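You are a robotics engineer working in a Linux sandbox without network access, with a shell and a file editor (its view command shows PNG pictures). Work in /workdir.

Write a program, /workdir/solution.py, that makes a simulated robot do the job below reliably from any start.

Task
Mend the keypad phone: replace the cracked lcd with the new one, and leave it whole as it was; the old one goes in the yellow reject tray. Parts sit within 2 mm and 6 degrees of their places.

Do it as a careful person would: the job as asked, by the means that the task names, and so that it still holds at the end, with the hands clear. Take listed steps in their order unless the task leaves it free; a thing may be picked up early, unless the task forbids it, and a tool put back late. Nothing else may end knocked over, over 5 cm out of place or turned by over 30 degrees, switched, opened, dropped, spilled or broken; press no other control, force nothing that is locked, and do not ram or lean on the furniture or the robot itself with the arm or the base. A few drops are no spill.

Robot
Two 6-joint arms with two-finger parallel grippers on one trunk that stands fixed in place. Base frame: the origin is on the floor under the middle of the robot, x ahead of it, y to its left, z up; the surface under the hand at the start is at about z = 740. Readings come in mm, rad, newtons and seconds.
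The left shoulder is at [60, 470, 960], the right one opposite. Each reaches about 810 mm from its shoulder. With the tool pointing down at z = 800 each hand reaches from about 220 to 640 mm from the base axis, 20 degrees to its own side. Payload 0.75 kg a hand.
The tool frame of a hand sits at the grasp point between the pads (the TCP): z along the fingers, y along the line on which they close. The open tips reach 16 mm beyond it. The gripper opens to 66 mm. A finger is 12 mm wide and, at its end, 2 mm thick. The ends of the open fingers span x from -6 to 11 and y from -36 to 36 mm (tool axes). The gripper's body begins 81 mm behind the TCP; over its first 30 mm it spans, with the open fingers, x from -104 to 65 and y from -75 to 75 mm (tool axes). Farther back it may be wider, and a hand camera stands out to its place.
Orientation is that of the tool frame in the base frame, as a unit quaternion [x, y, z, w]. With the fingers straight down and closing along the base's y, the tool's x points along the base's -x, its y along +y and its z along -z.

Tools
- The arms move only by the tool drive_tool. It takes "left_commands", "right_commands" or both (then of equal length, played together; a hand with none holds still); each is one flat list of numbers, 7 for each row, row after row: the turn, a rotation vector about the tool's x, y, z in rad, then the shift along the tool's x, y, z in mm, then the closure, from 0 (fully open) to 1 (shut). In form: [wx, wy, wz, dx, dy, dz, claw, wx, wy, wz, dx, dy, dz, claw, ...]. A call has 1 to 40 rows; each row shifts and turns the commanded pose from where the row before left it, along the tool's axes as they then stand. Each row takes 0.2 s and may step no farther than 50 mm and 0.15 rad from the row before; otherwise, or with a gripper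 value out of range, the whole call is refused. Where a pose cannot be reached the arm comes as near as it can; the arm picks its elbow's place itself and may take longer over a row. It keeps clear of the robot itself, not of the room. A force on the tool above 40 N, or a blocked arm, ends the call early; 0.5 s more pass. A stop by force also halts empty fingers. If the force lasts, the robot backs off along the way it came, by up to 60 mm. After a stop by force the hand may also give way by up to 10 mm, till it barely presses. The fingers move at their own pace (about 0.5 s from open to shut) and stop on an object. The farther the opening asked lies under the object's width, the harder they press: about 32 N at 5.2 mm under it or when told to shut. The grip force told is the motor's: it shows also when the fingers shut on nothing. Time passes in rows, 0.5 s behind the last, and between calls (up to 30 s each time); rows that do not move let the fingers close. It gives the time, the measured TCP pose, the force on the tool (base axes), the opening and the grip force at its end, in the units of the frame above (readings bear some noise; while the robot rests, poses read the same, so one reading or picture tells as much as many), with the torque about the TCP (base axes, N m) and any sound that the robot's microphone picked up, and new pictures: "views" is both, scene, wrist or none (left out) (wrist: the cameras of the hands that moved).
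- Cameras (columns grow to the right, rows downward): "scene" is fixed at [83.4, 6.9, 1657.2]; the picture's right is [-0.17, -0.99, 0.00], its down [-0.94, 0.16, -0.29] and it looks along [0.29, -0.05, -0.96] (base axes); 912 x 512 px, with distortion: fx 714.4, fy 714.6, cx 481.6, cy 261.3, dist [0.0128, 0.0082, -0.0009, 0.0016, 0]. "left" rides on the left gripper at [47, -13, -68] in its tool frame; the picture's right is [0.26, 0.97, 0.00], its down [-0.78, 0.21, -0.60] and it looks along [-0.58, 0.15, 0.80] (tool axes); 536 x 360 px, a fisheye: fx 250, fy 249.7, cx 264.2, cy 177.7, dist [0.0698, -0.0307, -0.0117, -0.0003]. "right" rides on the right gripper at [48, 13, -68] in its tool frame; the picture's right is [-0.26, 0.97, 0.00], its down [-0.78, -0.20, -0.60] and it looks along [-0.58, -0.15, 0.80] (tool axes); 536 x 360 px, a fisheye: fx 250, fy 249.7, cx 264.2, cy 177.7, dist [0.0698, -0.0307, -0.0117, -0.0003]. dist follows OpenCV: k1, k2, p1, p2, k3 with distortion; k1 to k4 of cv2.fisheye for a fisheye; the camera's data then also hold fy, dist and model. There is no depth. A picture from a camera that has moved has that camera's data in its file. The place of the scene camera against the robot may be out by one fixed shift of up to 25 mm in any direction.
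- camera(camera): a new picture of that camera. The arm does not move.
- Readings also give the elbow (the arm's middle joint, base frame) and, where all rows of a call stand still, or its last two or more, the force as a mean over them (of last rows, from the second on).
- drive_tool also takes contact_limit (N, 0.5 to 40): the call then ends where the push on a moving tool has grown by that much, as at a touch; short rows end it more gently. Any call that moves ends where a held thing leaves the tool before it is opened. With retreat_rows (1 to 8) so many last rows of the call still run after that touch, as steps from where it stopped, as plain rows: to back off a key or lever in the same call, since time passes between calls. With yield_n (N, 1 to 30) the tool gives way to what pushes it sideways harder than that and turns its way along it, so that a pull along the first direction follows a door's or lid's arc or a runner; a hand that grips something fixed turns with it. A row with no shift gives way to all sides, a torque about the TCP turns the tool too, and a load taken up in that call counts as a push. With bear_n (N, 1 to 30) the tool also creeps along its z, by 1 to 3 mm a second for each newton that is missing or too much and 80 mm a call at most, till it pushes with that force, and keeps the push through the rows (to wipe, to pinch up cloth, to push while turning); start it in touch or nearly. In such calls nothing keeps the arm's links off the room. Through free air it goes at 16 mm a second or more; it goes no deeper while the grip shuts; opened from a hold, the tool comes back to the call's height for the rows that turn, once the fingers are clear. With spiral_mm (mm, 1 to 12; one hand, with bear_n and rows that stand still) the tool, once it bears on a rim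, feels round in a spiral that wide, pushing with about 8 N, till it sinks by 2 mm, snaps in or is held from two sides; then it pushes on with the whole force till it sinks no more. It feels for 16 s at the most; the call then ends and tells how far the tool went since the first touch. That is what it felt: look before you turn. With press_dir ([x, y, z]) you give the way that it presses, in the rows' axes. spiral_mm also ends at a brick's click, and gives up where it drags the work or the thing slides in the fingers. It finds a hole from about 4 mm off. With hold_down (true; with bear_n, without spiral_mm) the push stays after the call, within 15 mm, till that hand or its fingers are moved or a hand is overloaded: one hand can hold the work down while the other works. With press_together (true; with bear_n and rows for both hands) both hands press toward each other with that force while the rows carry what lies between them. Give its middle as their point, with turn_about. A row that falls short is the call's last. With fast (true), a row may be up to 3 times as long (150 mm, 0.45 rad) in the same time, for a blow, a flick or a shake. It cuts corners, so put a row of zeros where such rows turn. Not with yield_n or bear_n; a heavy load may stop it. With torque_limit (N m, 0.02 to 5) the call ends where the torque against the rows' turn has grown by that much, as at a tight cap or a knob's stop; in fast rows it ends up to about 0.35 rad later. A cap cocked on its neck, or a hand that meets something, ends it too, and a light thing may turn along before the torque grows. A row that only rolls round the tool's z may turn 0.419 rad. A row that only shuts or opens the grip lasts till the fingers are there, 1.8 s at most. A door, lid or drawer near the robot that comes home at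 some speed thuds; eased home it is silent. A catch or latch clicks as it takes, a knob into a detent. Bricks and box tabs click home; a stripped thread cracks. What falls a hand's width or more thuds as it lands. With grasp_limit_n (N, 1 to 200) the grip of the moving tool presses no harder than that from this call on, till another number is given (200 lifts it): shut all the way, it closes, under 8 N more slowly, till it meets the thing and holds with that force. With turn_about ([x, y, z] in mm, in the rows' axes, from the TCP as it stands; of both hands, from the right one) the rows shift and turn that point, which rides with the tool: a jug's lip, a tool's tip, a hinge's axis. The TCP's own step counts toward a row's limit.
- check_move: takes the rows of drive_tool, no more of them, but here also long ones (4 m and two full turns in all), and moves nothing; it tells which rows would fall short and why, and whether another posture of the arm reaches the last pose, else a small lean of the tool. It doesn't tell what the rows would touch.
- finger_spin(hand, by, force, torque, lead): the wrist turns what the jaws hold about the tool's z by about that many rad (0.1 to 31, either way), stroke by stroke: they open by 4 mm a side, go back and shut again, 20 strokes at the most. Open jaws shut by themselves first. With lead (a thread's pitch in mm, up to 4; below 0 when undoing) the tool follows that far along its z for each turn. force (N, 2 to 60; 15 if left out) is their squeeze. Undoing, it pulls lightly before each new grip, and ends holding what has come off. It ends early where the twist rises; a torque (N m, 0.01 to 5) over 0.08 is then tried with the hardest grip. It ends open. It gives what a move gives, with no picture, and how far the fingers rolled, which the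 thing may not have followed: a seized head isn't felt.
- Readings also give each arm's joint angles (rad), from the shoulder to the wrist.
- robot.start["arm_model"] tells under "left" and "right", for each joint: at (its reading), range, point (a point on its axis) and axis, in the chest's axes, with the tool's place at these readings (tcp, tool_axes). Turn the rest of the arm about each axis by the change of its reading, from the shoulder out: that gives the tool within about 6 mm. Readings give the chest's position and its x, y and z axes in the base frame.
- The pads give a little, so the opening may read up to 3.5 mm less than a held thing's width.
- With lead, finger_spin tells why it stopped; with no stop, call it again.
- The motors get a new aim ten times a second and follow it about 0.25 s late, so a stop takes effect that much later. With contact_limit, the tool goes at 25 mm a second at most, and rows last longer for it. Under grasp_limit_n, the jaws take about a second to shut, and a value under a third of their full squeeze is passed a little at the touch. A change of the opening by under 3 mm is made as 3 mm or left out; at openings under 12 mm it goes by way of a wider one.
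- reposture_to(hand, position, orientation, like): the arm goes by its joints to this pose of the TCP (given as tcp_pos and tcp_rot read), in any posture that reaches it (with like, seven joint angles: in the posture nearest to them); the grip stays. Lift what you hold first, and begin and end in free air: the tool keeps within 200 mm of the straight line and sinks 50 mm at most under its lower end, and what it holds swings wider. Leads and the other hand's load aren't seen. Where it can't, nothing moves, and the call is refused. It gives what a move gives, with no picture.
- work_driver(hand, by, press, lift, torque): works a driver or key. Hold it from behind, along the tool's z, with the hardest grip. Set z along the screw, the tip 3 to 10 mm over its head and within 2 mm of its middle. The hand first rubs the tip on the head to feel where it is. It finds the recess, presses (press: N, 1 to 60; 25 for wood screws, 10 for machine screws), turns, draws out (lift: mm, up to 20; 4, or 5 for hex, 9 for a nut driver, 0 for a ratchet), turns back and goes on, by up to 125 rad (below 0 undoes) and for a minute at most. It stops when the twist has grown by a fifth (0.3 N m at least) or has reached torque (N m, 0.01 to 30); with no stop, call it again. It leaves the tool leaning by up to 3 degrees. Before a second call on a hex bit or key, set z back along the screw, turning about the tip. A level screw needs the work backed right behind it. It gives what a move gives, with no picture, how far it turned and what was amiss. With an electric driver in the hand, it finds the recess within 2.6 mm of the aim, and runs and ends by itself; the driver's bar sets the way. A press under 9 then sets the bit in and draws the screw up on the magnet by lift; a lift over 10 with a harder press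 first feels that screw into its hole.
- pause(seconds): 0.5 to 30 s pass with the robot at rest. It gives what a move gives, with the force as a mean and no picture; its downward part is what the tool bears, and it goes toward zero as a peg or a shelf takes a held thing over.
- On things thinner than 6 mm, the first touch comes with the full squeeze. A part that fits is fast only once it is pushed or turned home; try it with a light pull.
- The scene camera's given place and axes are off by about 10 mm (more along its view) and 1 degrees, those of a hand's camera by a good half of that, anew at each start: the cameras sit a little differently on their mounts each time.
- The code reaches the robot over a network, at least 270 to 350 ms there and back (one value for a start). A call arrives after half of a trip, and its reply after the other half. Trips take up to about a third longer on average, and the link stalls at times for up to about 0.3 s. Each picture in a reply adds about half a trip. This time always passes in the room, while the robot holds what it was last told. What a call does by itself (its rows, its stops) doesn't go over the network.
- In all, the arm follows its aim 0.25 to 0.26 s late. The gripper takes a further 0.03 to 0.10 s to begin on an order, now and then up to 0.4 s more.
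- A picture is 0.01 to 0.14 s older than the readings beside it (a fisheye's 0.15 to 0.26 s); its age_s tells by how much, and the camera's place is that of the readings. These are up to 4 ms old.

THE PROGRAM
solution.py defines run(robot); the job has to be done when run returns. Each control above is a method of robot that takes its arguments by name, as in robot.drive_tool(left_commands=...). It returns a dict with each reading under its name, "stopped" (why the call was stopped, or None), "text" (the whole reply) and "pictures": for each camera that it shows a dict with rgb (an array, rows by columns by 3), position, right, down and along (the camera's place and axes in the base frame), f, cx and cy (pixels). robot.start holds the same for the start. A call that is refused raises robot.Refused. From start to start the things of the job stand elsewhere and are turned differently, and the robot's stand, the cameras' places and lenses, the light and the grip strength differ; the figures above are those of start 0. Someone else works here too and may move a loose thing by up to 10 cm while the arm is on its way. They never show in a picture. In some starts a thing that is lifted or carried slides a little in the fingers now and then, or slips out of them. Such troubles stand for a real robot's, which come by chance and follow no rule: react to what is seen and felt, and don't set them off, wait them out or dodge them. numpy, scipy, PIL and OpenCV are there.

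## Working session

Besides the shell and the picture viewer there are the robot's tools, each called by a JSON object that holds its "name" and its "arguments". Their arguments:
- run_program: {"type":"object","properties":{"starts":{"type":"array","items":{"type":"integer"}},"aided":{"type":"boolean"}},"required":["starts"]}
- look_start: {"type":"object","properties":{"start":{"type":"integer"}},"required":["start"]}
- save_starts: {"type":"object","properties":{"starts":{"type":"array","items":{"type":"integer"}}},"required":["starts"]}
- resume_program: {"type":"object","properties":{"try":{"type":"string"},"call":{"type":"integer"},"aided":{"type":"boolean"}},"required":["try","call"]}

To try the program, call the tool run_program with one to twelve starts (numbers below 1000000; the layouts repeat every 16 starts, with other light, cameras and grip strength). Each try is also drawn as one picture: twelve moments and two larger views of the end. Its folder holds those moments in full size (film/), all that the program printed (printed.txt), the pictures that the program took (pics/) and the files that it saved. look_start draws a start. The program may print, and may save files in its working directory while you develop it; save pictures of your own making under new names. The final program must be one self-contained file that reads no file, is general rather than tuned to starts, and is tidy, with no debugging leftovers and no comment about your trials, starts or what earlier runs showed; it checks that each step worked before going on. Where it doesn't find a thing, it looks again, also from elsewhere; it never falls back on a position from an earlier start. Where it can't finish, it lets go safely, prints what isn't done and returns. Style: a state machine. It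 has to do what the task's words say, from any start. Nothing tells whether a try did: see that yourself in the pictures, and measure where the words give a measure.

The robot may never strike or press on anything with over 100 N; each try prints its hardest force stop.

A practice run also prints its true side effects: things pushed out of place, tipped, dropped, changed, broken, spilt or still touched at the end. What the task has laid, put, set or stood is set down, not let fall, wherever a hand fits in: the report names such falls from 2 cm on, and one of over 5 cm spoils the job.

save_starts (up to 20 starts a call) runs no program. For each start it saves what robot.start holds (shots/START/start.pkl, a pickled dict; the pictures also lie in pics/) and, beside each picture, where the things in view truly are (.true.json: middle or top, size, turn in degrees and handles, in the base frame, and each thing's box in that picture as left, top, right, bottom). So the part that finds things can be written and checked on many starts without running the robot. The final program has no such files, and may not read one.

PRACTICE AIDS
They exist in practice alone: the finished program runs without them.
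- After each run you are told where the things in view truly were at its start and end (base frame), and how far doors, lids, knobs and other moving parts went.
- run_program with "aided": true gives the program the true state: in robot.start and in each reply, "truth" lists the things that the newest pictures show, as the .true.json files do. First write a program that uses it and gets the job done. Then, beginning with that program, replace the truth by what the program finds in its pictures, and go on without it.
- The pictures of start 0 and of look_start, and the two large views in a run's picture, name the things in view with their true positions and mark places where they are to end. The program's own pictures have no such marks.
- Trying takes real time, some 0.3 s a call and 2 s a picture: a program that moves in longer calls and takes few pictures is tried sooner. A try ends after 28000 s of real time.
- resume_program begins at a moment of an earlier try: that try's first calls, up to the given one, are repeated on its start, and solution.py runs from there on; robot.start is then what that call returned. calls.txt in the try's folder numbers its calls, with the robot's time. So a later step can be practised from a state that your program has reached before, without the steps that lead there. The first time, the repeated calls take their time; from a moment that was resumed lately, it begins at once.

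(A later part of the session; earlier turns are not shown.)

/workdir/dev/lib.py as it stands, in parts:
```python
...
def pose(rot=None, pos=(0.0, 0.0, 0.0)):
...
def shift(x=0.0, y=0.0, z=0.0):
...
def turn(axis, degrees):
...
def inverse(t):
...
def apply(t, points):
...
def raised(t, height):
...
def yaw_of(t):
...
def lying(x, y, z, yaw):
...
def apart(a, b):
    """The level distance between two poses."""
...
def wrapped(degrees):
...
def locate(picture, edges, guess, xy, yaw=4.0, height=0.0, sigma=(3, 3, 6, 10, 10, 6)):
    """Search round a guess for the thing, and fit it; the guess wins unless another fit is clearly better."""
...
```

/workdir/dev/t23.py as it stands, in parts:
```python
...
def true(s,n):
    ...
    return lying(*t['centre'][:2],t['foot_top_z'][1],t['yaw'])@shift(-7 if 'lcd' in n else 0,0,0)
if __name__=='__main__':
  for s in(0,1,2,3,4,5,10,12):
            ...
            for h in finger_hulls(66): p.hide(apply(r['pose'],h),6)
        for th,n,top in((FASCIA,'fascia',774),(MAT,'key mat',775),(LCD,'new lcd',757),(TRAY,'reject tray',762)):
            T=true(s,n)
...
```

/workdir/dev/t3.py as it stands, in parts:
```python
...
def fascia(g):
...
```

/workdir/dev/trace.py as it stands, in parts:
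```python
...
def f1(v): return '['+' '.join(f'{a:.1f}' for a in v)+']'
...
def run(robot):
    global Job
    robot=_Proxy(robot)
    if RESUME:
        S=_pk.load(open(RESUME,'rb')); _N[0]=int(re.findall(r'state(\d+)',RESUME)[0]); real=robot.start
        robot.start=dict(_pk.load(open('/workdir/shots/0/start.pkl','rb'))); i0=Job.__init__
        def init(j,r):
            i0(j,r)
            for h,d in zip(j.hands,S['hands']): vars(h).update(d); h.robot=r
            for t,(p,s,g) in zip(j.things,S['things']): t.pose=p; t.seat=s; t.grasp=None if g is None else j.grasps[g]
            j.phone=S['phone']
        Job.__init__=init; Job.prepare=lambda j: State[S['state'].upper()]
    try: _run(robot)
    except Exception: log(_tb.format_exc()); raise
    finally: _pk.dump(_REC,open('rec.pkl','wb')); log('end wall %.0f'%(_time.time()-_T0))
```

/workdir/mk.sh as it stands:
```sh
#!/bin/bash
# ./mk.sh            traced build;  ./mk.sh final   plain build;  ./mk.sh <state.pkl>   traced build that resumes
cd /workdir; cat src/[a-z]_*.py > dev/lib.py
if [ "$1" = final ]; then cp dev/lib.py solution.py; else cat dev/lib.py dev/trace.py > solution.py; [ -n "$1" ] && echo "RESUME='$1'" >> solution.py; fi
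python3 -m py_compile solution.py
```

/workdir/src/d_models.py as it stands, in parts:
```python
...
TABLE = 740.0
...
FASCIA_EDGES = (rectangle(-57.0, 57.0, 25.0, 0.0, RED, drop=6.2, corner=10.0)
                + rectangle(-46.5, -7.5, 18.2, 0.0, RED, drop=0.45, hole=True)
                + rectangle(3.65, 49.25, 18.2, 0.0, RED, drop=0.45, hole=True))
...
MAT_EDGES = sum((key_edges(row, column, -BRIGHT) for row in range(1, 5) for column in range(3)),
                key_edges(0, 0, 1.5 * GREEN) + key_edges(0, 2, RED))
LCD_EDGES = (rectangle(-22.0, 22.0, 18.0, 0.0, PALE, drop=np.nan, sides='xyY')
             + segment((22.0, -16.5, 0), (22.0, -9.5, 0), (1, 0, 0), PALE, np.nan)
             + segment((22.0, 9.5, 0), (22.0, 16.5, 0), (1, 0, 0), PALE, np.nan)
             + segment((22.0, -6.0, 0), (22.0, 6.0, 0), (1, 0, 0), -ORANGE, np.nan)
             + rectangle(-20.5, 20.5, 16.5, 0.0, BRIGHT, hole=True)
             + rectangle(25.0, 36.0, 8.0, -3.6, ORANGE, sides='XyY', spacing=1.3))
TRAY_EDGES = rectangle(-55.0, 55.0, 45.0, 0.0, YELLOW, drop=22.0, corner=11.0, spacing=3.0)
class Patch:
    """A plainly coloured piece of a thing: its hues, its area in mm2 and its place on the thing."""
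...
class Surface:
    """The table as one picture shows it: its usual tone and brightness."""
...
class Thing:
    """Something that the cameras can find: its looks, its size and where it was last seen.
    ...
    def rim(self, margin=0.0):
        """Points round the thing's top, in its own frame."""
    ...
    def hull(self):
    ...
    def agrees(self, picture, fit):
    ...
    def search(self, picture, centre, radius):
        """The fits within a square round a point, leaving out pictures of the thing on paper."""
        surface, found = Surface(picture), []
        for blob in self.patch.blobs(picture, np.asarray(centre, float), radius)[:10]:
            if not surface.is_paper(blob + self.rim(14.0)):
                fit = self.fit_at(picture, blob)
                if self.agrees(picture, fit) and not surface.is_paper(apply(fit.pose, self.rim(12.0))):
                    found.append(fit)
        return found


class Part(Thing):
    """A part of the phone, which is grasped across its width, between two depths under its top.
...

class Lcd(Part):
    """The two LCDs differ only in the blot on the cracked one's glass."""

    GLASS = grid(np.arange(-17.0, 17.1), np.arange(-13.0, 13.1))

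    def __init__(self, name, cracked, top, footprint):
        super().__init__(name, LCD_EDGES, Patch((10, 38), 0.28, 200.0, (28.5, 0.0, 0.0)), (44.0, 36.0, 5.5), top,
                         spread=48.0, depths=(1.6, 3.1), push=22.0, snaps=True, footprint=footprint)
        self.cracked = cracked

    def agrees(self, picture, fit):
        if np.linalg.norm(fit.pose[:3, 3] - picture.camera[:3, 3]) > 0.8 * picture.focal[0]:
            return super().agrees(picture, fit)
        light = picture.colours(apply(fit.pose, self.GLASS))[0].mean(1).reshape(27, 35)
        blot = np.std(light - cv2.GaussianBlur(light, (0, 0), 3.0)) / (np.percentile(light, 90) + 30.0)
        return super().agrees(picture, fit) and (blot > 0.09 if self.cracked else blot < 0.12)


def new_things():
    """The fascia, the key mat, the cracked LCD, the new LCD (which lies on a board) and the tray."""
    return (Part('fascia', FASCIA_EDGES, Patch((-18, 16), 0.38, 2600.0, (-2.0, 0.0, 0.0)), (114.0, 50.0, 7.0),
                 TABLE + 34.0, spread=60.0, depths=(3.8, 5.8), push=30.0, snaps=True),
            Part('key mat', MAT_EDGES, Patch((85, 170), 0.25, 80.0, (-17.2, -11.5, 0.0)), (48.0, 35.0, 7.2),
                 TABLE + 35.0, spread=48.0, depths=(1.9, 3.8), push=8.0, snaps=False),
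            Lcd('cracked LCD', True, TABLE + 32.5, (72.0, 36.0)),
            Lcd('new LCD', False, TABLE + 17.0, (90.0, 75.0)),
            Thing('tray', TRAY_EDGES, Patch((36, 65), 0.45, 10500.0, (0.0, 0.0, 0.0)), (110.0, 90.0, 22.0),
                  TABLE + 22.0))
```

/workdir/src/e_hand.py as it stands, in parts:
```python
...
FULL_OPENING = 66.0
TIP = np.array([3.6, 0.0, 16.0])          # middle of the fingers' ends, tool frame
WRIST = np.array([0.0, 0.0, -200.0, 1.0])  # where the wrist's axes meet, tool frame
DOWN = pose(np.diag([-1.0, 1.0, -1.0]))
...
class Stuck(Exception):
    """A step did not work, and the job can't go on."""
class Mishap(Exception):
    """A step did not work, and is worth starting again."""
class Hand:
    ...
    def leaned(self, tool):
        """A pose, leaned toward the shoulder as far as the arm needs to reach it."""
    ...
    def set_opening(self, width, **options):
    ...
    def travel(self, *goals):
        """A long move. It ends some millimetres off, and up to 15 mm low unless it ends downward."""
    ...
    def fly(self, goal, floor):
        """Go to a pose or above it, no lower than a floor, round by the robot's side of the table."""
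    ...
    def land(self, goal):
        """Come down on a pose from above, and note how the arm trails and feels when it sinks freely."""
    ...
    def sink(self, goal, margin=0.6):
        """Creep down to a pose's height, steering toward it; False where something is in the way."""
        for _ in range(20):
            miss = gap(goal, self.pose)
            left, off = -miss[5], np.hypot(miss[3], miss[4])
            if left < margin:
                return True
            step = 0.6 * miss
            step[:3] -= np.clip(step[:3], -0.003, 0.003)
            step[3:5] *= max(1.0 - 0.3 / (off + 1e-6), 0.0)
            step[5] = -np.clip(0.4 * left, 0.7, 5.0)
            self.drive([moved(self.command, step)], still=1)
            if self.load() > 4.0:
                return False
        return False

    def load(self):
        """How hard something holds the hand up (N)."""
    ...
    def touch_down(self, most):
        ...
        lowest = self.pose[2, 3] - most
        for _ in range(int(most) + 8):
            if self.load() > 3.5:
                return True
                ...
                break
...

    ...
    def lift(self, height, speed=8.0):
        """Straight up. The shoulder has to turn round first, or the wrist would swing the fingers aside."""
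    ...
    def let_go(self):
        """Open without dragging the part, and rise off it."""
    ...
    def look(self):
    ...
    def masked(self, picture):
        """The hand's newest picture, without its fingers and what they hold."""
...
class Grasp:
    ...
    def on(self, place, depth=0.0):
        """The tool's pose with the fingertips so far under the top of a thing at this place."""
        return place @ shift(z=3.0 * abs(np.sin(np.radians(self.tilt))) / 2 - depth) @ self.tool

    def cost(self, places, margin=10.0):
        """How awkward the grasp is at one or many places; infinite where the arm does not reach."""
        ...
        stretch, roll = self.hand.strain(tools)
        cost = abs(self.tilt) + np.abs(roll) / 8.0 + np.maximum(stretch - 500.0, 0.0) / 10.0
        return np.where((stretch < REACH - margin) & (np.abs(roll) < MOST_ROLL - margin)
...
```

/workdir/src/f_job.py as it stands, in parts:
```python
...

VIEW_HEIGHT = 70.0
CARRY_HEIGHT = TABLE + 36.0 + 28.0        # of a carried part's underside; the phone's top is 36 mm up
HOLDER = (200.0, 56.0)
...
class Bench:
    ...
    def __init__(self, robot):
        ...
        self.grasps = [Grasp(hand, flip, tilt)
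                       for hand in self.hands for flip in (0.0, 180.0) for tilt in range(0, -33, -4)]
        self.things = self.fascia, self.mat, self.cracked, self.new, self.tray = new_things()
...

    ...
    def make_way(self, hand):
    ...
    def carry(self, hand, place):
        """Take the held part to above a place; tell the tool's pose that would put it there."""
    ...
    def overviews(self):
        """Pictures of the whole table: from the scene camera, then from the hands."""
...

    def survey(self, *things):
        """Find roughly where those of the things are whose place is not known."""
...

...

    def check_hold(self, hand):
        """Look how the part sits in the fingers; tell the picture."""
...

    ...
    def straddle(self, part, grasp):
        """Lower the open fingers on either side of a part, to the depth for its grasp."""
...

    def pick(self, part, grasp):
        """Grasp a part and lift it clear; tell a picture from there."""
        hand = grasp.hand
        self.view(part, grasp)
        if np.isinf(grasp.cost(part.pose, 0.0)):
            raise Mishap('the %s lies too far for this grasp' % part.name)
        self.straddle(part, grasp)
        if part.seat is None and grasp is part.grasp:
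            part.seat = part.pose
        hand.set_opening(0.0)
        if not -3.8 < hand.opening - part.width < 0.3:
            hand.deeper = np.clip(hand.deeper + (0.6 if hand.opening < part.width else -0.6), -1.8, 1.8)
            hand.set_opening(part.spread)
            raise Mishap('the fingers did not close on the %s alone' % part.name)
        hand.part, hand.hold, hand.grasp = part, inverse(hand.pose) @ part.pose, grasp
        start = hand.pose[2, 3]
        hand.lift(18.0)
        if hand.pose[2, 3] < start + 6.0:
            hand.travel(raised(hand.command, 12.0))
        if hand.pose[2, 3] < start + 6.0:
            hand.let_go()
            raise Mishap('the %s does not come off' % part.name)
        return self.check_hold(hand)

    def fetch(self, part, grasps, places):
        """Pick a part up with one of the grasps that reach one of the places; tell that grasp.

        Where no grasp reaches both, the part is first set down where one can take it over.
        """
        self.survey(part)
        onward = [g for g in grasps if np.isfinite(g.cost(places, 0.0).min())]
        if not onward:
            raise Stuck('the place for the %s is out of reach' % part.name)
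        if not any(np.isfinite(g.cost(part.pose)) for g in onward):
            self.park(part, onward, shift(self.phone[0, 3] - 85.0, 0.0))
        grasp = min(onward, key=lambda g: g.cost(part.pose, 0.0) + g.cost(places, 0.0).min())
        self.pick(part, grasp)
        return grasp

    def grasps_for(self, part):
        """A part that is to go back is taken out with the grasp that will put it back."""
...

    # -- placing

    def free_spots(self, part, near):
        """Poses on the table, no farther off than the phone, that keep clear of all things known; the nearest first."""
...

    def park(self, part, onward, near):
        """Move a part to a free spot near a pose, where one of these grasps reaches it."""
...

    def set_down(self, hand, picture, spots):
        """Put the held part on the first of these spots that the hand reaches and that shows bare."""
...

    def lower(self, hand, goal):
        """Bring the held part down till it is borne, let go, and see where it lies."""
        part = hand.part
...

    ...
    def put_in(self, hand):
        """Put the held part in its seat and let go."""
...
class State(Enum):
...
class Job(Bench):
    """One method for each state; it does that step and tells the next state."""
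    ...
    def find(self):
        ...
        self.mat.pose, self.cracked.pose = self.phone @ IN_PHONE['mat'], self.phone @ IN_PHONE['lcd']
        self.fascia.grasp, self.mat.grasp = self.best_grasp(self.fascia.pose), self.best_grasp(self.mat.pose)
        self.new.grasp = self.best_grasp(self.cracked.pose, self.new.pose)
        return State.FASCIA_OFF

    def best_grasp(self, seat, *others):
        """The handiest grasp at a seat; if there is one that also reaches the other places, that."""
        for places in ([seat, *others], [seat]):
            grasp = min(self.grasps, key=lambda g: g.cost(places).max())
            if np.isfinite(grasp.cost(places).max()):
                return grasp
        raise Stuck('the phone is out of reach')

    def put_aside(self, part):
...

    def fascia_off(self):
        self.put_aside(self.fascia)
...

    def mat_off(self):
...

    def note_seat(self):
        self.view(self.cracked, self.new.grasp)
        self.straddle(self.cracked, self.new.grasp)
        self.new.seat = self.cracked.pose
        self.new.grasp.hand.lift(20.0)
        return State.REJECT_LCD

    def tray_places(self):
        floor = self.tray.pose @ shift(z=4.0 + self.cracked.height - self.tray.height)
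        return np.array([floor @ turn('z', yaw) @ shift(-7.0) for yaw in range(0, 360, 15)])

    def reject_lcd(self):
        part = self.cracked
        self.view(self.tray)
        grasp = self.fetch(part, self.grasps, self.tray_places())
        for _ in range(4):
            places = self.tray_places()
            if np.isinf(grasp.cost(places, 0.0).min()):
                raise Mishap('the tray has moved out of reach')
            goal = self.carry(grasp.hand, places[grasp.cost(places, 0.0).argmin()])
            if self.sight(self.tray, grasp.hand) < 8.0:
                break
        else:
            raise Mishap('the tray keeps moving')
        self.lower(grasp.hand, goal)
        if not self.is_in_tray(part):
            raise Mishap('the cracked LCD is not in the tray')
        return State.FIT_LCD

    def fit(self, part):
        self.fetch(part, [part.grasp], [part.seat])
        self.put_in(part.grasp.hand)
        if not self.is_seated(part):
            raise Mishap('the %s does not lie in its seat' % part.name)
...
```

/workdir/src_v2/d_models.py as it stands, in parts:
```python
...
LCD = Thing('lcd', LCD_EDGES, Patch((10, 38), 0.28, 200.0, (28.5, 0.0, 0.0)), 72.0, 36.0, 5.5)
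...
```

```bash
cd /workdir; cp -r src src_v3; python3 - <<'EOF'
import re
def sub(f,a,b,n=1):
    s=open(f).read(); assert s.count(a)>=1,(f,a); open(f,'w').write(s.replace(a,b))
D='src/d_models.py'; E='src/e_hand.py'; F='src/f_job.py'
s=open(D).read()
i=s.index('class Lcd(Part):')
s=s[:i]+'''def new_things():
    """The fascia, the key mat, the cracked LCD, the new LCD (which lies on a board) and the tray."""
    lcd = dict(edges=LCD_EDGES, patch=Patch((10, 38), 0.28, 200.0, (28.5, 0.0, 0.0)), size=(44.0, 36.0, 5.5),
               spread=48.0, depths=(1.5, 2.9), push=22.0, snaps=True)
    return (Part('fascia', FASCIA_EDGES, Patch((-18, 16), 0.28, 2600.0, (-2.0, 0.0, 0.0)), (114.0, 50.0, 7.0),
                 TABLE + 34.0, spread=60.0, depths=(3.8, 5.8), push=30.0, snaps=True),
            Part('key mat', MAT_EDGES, Patch((85, 170), 0.25, 80.0, (-17.2, -11.5, 0.0)), (48.0, 35.0, 7.2),
                 TABLE + 35.0, spread=48.0, depths=(1.9, 3.8), push=8.0, snaps=False),
            Part('cracked LCD', top=TABLE + 32.5, footprint=(72.0, 36.0), **lcd),
            Part('new LCD', top=TABLE + 17.0, footprint=(90.0, 75.0), **lcd),
            Thing('tray', TRAY_EDGES, Patch((36, 65), 0.45, 10500.0, (0.0, 0.0, 0.0)), (110.0, 90.0, 22.0),
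                  TABLE + 22.0))

'''
open(D,'w').write(s)
sub(D,'''        surface, found = Surface(picture), []
''','''        surface, found = Surface(picture), []
        ring = self.rim(max(12.0, 45.0 - self.width / 2))
''')
sub(D,'blob + self.rim(14.0)','blob + ring')
sub(D,'apply(fit.pose, self.rim(12.0))','apply(fit.pose, ring)')
sub(E,'shift(z=3.0 * abs(np.sin(np.radians(self.tilt))) / 2 - depth)','shift(z=TIP_WIDTH / 2 * abs(np.sin(np.radians(self.tilt))) - depth)')
sub(E,'''WRIST = np''','''TIP_WIDTH = 10.0
WRIST = np''')
sub(E,'"""The tool\'s pose with the fingertips so far under','"""The tool\'s pose with the fingers\' lowest corners so far under')
sub(E,'''cost = abs(self.tilt) + np.abs(roll) / 8.0 + np.maximum(stretch - 500.0, 0.0) / 10.0''','''cost = abs(self.tilt) + np.abs(roll) / 8.0 + np.interp(stretch, (500.0, 568.0, 668.0), (0.0, 7.0, 67.0))''')
sub(E,'self.load() > 3.5','self.load() > 5.0')
sub(E,'self.load() > 4.0','self.load() > 4.5')
EOF
cat > /tmp/edit.py <<'EOF'
F='/workdir/src/f_job.py'
s=open(F).read()
def between(a,b,new):
    global s
    i=s.index(a); j=s.index(b,i); s=s[:i]+new+s[j:]
s=s.replace("VIEW_HEIGHT = 70.0\n","STANDS = (shift(z=-70.0), shift(30.0, 0.0, -110.0), shift(-15.0, 45.0, -120.0), shift(-15.0, -45.0, -120.0))\n")
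s=s.replace("range(0, -33, -4)","range(0, -25, -4)")
between("    def survey(self","    def check_hold",'''    def without_twin(self, thing, fits):
        """Of the fits of an LCD, leave out the one that is the other LCD."""
        for twin in self.things:
            if fits and twin is not thing and twin.edges is thing.edges and twin.pose is not None:
                nearest = min(fits, key=lambda fit: apart(fit.pose, twin.pose)).pose
                if apart(nearest, twin.pose) < min(70.0, np.inf if thing.pose is None else apart(nearest, thing.pose)):
                    return [fit for fit in fits if apart(fit.pose, nearest) > 20.0]
        return fits

    def survey(self, *things):
        """Find roughly where those of the things are whose place is not known."""
        missing = [thing for thing in things if thing.pose is None]
        for picture in self.overviews() if missing else ():
            for thing in missing:
                fits = self.without_twin(thing, thing.search(picture, (420.0, 0.0, thing.top), 450.0))
                if fits:
                    seen, eye = max(fits, key=lambda fit: fit.count).pose, picture.camera[:3, 3]
                    ray = seen[:3, 3] - eye
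                    thing.pose = lying(*(eye + ray * (thing.top - eye[2]) / ray[2]), yaw_of(seen))
            missing = [thing for thing in missing if thing.pose is None]
            if not missing:
                return
        if missing:
            raise Mishap('the %s was not found' % missing[0].name)

    def sight(self, thing, hand, close=True):
        """Look at a thing and put its pose right; tell how far off it was (infinite if it does not show)."""
        picture, before = hand.masked(hand.look()), thing.pose
        fit = locate(picture, thing.edges, before, *((4.0, 3.0, 2.0) if close else (9.0, 8.0, 8.0)))
        fits = [fit] if thing.agrees(picture, fit) else []
        if not (fits and close):
            fits += self.without_twin(thing, thing.search(picture, before[:3, 3], 150.0))
        if not fits:
            return np.inf
        thing.pose = max(fits, key=lambda fit: fit.count).pose
        if thing is self.tray and abs(wrapped(yaw_of(thing.pose) - yaw_of(before))) > 90.0:
            thing.pose = thing.pose @ turn('z', 180.0)
        return np.abs(apply(thing.pose, thing.hull()) - apply(before, thing.hull())).max()

    def view(self, thing, grasp=None):
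        """Bring an empty hand over a thing and find it well; where it does not show, look from farther off."""
        self.survey(thing)
        grasp = grasp or min(self.grasps, key=lambda g: g.cost(thing.pose, -60.0))
        hand, stand = grasp.hand, 0
        self.make_way(hand)
        for _ in range(8):
            goal = hand.leaned(grasp.on(lying(*thing.pose[:3, 3], yaw_of(thing.pose))) @ STANDS[stand])
            hand.fly(raised(goal, 20.0), CARRY_HEIGHT + 30.0)
            if hand.opening < FULL_OPENING - 4.0:
                hand.set_opening(FULL_OPENING)
            hand.land(goal)
            off = self.sight(thing, hand, close=False)
            if (off < 20.0 and stand == 0) or (np.isfinite(off) and np.isinf(grasp.cost(thing.pose, -20.0))):
                return
            stand = 0 if np.isfinite(off) else stand + 1
            if stand == len(STANDS):
                break
        thing.pose = None
        raise Mishap('the %s is not where it was' % thing.name)

    def approach(self, part, later):
        """View a part with the grasp that is handiest there and later on; tell it, or None if none will do."""
        self.survey(part)
        for margin in (4.0, 4.0, -20.0, 0.0):
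            grasp = min(self.grasps, key=lambda g: g.cost(part.pose, margin) + later(g))
            if np.isfinite(grasp.cost(part.pose, margin) + later(grasp)):
                self.view(part, grasp)
                if np.isfinite(grasp.cost(part.pose, 0.0)):
                    return grasp
        return None

''')
between("    def pick(self","    # -- placing",'''    def pick(self, part, grasp):
        """Grasp a part that the hand is over and lift it clear; tell a picture from there."""
        hand = grasp.hand
        for _ in range(4):
            self.straddle(part, grasp)
            if part.seat is None:
                part.seat, part.grasp = part.pose, grasp
            hand.set_opening(0.0)
            if -3.8 < hand.opening - part.width < 0.3:
                break
            hand.deeper = np.clip(hand.deeper + (0.6 if hand.opening < part.width else -0.6), -1.8, 1.8)
            hand.set_opening(part.spread)
            hand.lift(16.0)
        else:
            raise Mishap('the fingers did not close on the %s alone' % part.name)
        hand.part, hand.hold, hand.grasp = part, inverse(hand.pose) @ part.pose, grasp
        start = hand.pose[2, 3]
        hand.lift(18.0)
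        if hand.pose[2, 3] < start + 6.0:
            hand.travel(raised(hand.command, 12.0))
        if hand.pose[2, 3] < start + 6.0:
            hand.let_go()
            raise Mishap('the %s does not come off' % part.name)
        return self.check_hold(hand)

    def fetch(self, part, later):
        """Pick a part up with a grasp whose later cost is finite; tell the hand.

        Where none of those reaches the part, it is first set down where one can take it over.
        """
        onward = [g for g in self.grasps if np.isfinite(later(g))]
        if not onward:
            raise Stuck('the place for the %s is out of reach' % part.name)
        for _ in range(3):
            grasp = self.approach(part, later)
            if grasp:
                self.pick(part, grasp)
                return grasp.hand
            spots = self.free_spots(part, shift(self.phone[0, 3] - 85.0, 0.0))
            self.park(part, spots[np.any([np.isfinite(g.cost(spots, 14.0)) for g in onward], axis=0)])
        raise Mishap('the %s does not come within reach' % part.name)

''')
between("    def park(self","    def set_down",'''    def park(self, part, spots):
        """Move a part to the first of these spots that will do."""
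        grasp = self.approach(part, lambda g: np.min(g.cost(spots, 14.0), initial=np.inf))
        if not grasp:
            raise Stuck('there is no room within reach for the %s' % part.name)
        self.set_down(grasp.hand, self.pick(part, grasp), spots)

''')
s=s.replace('''        hand.let_go()
        self.sight(part, hand)

    def press_home''','''        self.release(hand)

    def release(self, hand):
        """Let go, and see where the part lies."""
        part = hand.part
        hand.let_go()
        if np.isinf(self.sight(part, hand)):
            self.view(part, hand.grasp)

    def press_home''')
s=s.replace('''        hand.let_go()
        self.sight(part, hand)

    def is_seated''','''        self.release(hand)

    def is_seated''')
s=s.replace('''        """Bring the held part down till it is borne, let go, and see where it lies."""''','''        """Bring the held part down till it is borne, and let go."""''')
between("        self.fascia.grasp, self.mat.grasp =","    def fascia_off",'''        return State.FASCIA_OFF

    def put_aside(self, part):
        """Park a part on the side of the nearer hand, leaving the middle free for passing things over."""
        self.survey(part)
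        grasp = part.grasp or min(self.grasps, key=lambda g: g.cost(part.pose, -20.0))
        spots = self.free_spots(part, shift(self.phone[0, 3] - 70.0, np.sign(grasp.hand.shoulder[1]) * 190.0))
        self.park(part, spots[np.isfinite(grasp.cost(spots, 14.0))])

''')
between("    def note_seat","    def tray_places",'''    def note_seat(self):
        """Read the cracked LCD's pose in the grasp that will fit the new one, best one that reaches both."""
        grasp = (self.approach(self.cracked, lambda g: g.cost(self.new.pose) / 2)
                 or self.approach(self.cracked, lambda g: 0.0))
        if not grasp:
            raise Stuck('the phone is out of reach')
        self.straddle(self.cracked, grasp)
        self.cracked.seat = self.new.seat = self.cracked.pose
        self.new.grasp = grasp
        grasp.hand.lift(20.0)
        return State.REJECT_LCD

''')
between("        grasp = self.fetch(part, self.grasps, self.tray_places())","        if not self.is_in_tray",'''        places = self.tray_places()
        hand = self.fetch(part, lambda g: g.cost(places, -20.0).min())
        for _ in range(4):
            places = self.tray_places()
            costs = hand.grasp.cost(places, -40.0)
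            if np.isinf(costs.min()):
                raise Mishap('the tray has moved out of reach')
            goal = self.carry(hand, hand.leaned(places[costs.argmin()] @ inverse(hand.hold)) @ hand.hold)
            off = self.sight(self.tray, hand)
            if off < 8.0 or np.isinf(off):
                break
        if off >= 8.0:
            raise Mishap('the tray is not where it was')
        self.lower(hand, goal)
''')
s=s.replace('''        self.fetch(part, [part.grasp], [part.seat])
        self.put_in(part.grasp.hand)
''','''        self.put_in(self.fetch(part, lambda g: 0.0 if g is part.grasp else np.inf))
''')
open(F,'w').write(s)
EOF
python3 /tmp/edit.py; ./mk.sh
cat > dev/t29.py <<'EOF'
from t23 import *
class R:
    Refused=Exception; start=pickle.load(open('/workdir/shots/0/start.pkl','rb'))
LAY={0:(496,260,-78,366,-208),1:(278,168,-66,351,-85),2:(397,142,-53,320,-284),3:(333,344,-120,373,-145),4:(352,119,-58,425,-213),5:(359,332,-56,543,-161),6:(333,262,-126,346,-138),7:(345,238,-110,383,-204),8:(320,155,-97,345,-155),9:(323,258,-74,342,-118),10:(567,301,-102,424,-85),11:(346,152,-105,439,-255),12:(500,164,-95,521,7),13:(398,161,-92,327,-244),14:(374,217,-112,493,-56),15:(364,53,-105,376,-258)}
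rng=np.random.default_rng(0)
def plan(s,noise=0):
    j=Job(R); e=lambda: shift(*rng.normal(0,noise,2)); j.fascia.pose=e()@true(s,'fascia'); L=LAY[s]
    j.new.pose=e()@lying(*L[:2],757,L[2])@shift(-7); T=true(s,'reject tray'); j.tray.pose=e()@(T if T is not None else lying(*L[3:],762,-90))
    j.view=lambda *a:None; j.find(); j.straddle=lambda *a:None
    for h in j.hands: h.lift=lambda *a:None
    out=[f"{s} {f1(j.phone[:2,3])}"]
    def pick(part,g):
        out.append(f'{part.name[:3]}:{g.hand.side[0]}{g.tilt}'); g.hand.part=part; g.hand.grasp=g
        if part.seat is None: part.seat=part.pose; part.grasp=g
    def sd(h,p,spots):
        spots=spots[np.isfinite(h.grasp.cost(spots,14))]; h.part.pose=spots[0]; out.append(f'->({spots[0][0,3]:.0f},{spots[0][1,3]:.0f},{yaw_of(spots[0]):.0f})#{len(spots)}')
    j.pick=pick; j.set_down=sd
    try:
        j.fascia_off(); j.mat_off(); j.note_seat(); P=j.tray_places(); j.fetch(j.cracked,lambda g:g.cost(P,-20).min()); j.cracked.pose=j.tray.pose
        for p in(j.new,j.mat,j.fascia): j.fetch(p,lambda g:0 if g is p.grasp else np.inf)
    except (Stuck,Mishap) as e: out.append('STUCK '+str(e))
    return ' '.join(out)
if __name__=='__main__':
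  for s in range(16):
    r=[plan(s,6) for _ in range(10)]
    print(plan(s),'| noisy stuck',sum('STUCK' in x for x in r))
EOF
cd dev; python3 t29.py
```

```text
0 [376.0 30.0] fas:l0 ->(304,190,-90)#453 key:l0 ->(368,280,-90)#128 cra:r-16 new:l0 key:l0 fas:l0 | noisy stuck 0
1 [376.0 80.0] fas:l0 ->(352,260,-90)#203 key:l0 ->(272,290,-90)#75 cra:l-12 new:l0 key:l0 fas:l0 | noisy stuck 0
2 [376.0 -20.0] fas:r0 ->(288,-140,-90)#68 key:r0 ->(368,-180,-90)#80 cra:r0 new:l0 key:r0 fas:r0 | noisy stuck 0
3 [376.0 130.0] fas:l0 ->(288,190,-90)#129 key:l0 ->(296,80,-90)#169 cra:l-24 new:l0 key:l0 fas:l0 | noisy stuck 0
4 [426.0 -20.0] fas:r-4 ->(298,-190,-90)#469 key:r0 ->(346,-80,-90)#326 cra:r-12 new:l-8 key:r0 fas:r-4 | noisy stuck 0
5 [426.0 80.0] fas:l0 ->(338,190,-90)#594 key:l0 ->(418,230,-90)#379 cra:l0 ->(338,0,-90)#319 cra:r-4 new:l0 key:l0 fas:l0 | noisy stuck 0
6 [376.0 30.0] fas:l0 ->(272,150,-90)#49 key:l0 ->(296,40,-90)#69 cra:r-16 new:l0 key:l0 fas:l0 | noisy stuck 0
7 [426.0 30.0] fas:l0 ->(330,110,-90)#363 key:l-8 ->(426,190,-90)#191 cra:r-24 new:l0 key:l-8 fas:l0 | noisy stuck 0
8 [376.0 30.0] fas:l0 ->(288,30,-90)#37 key:l0 ->(304,260,-90)#109 cra:r-16 new:l0 key:l0 fas:l0 | noisy stuck 0
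9 [376.0 80.0] fas:l0 ->(288,130,-90)#36 key:l0 ->(296,20,-90)#44 cra:l-20 new:l0 key:l0 fas:l0 | noisy stuck 0
10 [476.0 80.0] fas:l0 ->(388,190,-90)#1651 key:l-8 ->(468,230,-90)#1225 cra:l-24 new:l0 key:l-8 fas:l0 | noisy stuck 0
11 [426.0 -20.0] fas:r-4 ->(330,-190,-90)#627 key:r0 ->(346,-80,-90)#347 cra:r-12 new:l-8 key:r0 fas:r-4 | noisy stuck 0
12 [426.0 -70.0] fas:r0 ->(354,-200,-90)#1151 key:r0 ->(274,-190,-90)#598 cra:l-24 new:l-20 key:r0 fas:r0 | noisy stuck 0
13 [376.0 -70.0] fas:r0 ->(280,-110,-90)#56 key:r0 ->(296,0,-90)#50 cra:r0 new:l-12 key:r0 fas:r0 | noisy stuck 0
14 [376.0 -20.0] fas:r0 ->(304,-190,-90)#456 key:r0 ->(296,-80,-90)#122 cra:r-12 new:l0 key:r0 fas:r0 | noisy stuck 0
15 [426.0 -70.0] fas:r0 ->(338,-120,-90)#210 key:r0 ->(274,-250,-90)#48 cra:r0 new:r-12 key:r0 fas:r0 | noisy stuck 0
```

{"name": "run_program", "arguments": {"starts": [0,3,12,13], "aided": true}}

```text
start 0: the program ran to its end; ended at 567 s after 341 calls; force stops 0; side effects: none; picture: runs/031_start0/film.png
truly, at the start (base frame, mm): key mat middle [376.0, 4.0, 772.0], turned -90.0 degrees; keypad phone body middle [376.0, 30.0, 764.0], turned -90.0 degrees; new lcd middle [496.0, 260.0, 754.0], turned -78.0 degrees; fascia middle [376.0, 30.0, 770.0], turned -90.0 degrees; cracked lcd middle [376.0, 50.0, 770.0], turned -90.0 degrees; yellow reject tray top [366.0, -208.0, 744.0], turned -65.0 degrees; reject tray middle [366.0, -208.0, 751.0], turned -65.0 degrees; keypad leaflet middle [577.0, -61.0, 873.0], turned -94.0 degrees; spares board middle [494.0, 267.0, 746.0], turned -78.0 degrees
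truly, at the end (base frame, mm): key mat middle [376.0, 4.0, 772.0], turned -90.0 degrees; keypad phone body middle [376.0, 30.0, 764.0], turned -90.0 degrees; new lcd middle [376.0, 50.0, 770.0], turned -90.0 degrees; fascia middle [376.0, 30.0, 770.0], turned -90.0 degrees; cracked lcd middle [372.0, -208.0, 746.0], turned -139.0 degrees; yellow reject tray top [367.0, -207.0, 744.0], turned -65.0 degrees; black test lead middle [268.0, -520.0, 742.0]; black test plug middle [395.0, -470.0, 745.0], turned -90.0 degrees; black test plug middle [395.0, -570.0, 745.0], turned -90.0 degrees; reject tray middle [367.0, -207.0, 751.0], turned -65.0 degrees; supply switch middle [536.0, -553.0, 817.0], slid to 0.0 (shut 0.0, open 14.0); spares board middle [494.0, 267.0, 746.0], turned -78.0 degrees
truly, parts that move: supply switch slides from 0 (shut) to 14 (open) mm: 0 at the start, 0 to 0 on the way, 0 at the end
The phone is mended.

start 3: the program ran to its end; ended at 511 s after 305 calls; force stops 0; side effects: none; picture: runs/031_start3/film.png
truly, at the start (base frame, mm): key mat middle [376.0, 104.0, 772.0], turned -90.0 degrees; keypad phone body middle [376.0, 130.0, 764.0], turned -90.0 degrees; new lcd middle [333.0, 344.0, 754.0], turned -120.0 degrees; fascia middle [376.0, 130.0, 770.0], turned -90.0 degrees; cracked lcd middle [376.0, 150.0, 770.0], turned -90.0 degrees; yellow reject tray top [373.0, -145.0, 744.0], turned -121.0 degrees; reject tray middle [373.0, -145.0, 751.0], turned -121.0 degrees; keypad leaflet middle [638.0, 38.0, 873.0], turned -106.0 degrees; spares board middle [337.0, 350.0, 746.0], turned -120.0 degrees; black test plug middle [395.0, -370.0, 745.0], turned -90.0 degrees; black test lead middle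 [268.0, -420.0, 742.0]
truly, at the end (base frame, mm): key mat middle [376.0, 103.0, 772.0], turned -90.0 degrees; keypad phone body middle [376.0, 130.0, 764.0], turned -90.0 degrees; new lcd middle [376.0, 150.0, 770.0], turned -90.0 degrees; fascia middle [376.0, 130.0, 770.0], turned -90.0 degrees; cracked lcd middle [378.0, -151.0, 746.0], turned -61.0 degrees; yellow reject tray top [374.0, -147.0, 744.0], turned -121.0 degrees; black test lead middle [268.0, -420.0, 742.0]; spares board middle [337.0, 350.0, 746.0], turned -120.0 degrees; black test plug middle [395.0, -470.0, 745.0], turned -90.0 degrees; black test plug middle [395.0, -370.0, 745.0], turned -90.0 degrees; supply switch middle [536.0, -453.0, 817.0], slid to 0.0 (shut 0.0, open 14.0); reject tray middle [374.0, -147.0, 751.0], turned -121.0 degrees
truly, parts that move: supply switch slides from 0 (shut) to 14 (open) mm: 0 at the start, 0 to 0 on the way, 0 at the end
The phone is mended.

start 12: the program ran to its end; ended at 764 s after 487 calls; force stops 0; side effects: none; picture: runs/031_start12/film.png
truly, at the start (base frame, mm): key mat middle [426.0, -96.0, 772.0], turned -90.0 degrees; keypad phone body middle [426.0, -70.0, 764.0], turned -90.0 degrees; new lcd middle [500.0, 164.0, 754.0], turned -95.0 degrees; fascia middle [426.0, -70.0, 770.0], turned -90.0 degrees; cracked lcd middle [426.0, -50.0, 770.0], turned -90.0 degrees; yellow reject tray top [521.0, 7.0, 744.0], turned 101.0 degrees; reject tray middle [521.0, 7.0, 751.0], turned 101.0 degrees; spares board middle [501.0, 171.0, 746.0], turned -95.0 degrees; keypad leaflet middle [729.0, -13.0, 873.0], turned -96.0 degrees
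truly, at the end (base frame, mm): key mat middle [426.0, -97.0, 772.0], turned -90.0 degrees; keypad phone body middle [426.0, -70.0, 764.0], turned -90.0 degrees; new lcd middle [426.0, -50.0, 770.0], turned -90.0 degrees; fascia middle [426.0, -70.0, 770.0], turned -90.0 degrees; cracked lcd middle [525.0, 6.0, 746.0], turned -49.0 degrees; yellow reject tray top [522.0, 7.0, 744.0], turned 101.0 degrees; black test lead middle [318.0, -620.0, 742.0]; black test plug middle [445.0, -570.0, 745.0], turned -90.0 degrees; black test plug middle [445.0, -670.0, 745.0], turned -90.0 degrees
While trying to fit the new LCD: the new LCD does not lie in its seat.
The phone is mended.

start 13: the program ran to its end; ended at 546 s after 313 calls; force stops 0; side effects: none; picture: runs/031_start13/film.png
truly, at the start (base frame, mm): key mat middle [376.0, -97.0, 772.0], turned -90.0 degrees; keypad phone body middle [376.0, -70.0, 764.0], turned -90.0 degrees; new lcd middle [398.0, 161.0, 754.0], turned -92.0 degrees; fascia middle [376.0, -70.0, 770.0], turned -90.0 degrees; cracked lcd middle [376.0, -50.0, 770.0], turned -90.0 degrees; yellow reject tray top [327.0, -244.0, 744.0], turned -83.0 degrees; spares board middle [399.0, 168.0, 746.0], turned -92.0 degrees; reject tray middle [327.0, -244.0, 751.0], turned -83.0 degrees; keypad leaflet middle [669.0, -82.0, 873.0], turned -105.0 degrees
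truly, at the end (base frame, mm): key mat middle [376.0, -97.0, 772.0], turned -90.0 degrees; keypad phone body middle [376.0, -70.0, 764.0], turned -90.0 degrees; new lcd middle [376.0, -50.0, 770.0], turned -90.0 degrees; fascia middle [376.0, -70.0, 772.0], turned -90.0 degrees; cracked lcd middle [326.0, -245.0, 746.0], turned -143.0 degrees; yellow reject tray top [328.0, -244.0, 744.0], turned -83.0 degrees; black test lead middle [268.0, -620.0, 742.0]; reject tray middle [328.0, -244.0, 751.0], turned -83.0 degrees; black test plug middle [395.0, -570.0, 745.0], turned -90.0 degrees; black test plug middle [395.0, -670.0, 745.0], turned -90.0 degrees; spares board middle [399.0, 168.0, 746.0], turned -92.0 degrees; supply switch middle [536.0, -653.0, 817.0], slid to 0.0 (shut 0.0, open 14.0)
truly, parts that move: supply switch slides from 0 (shut) to 14 (open) mm: 0 at the start, 0 to 0 on the way, 0 at the end
The phone is mended.
```

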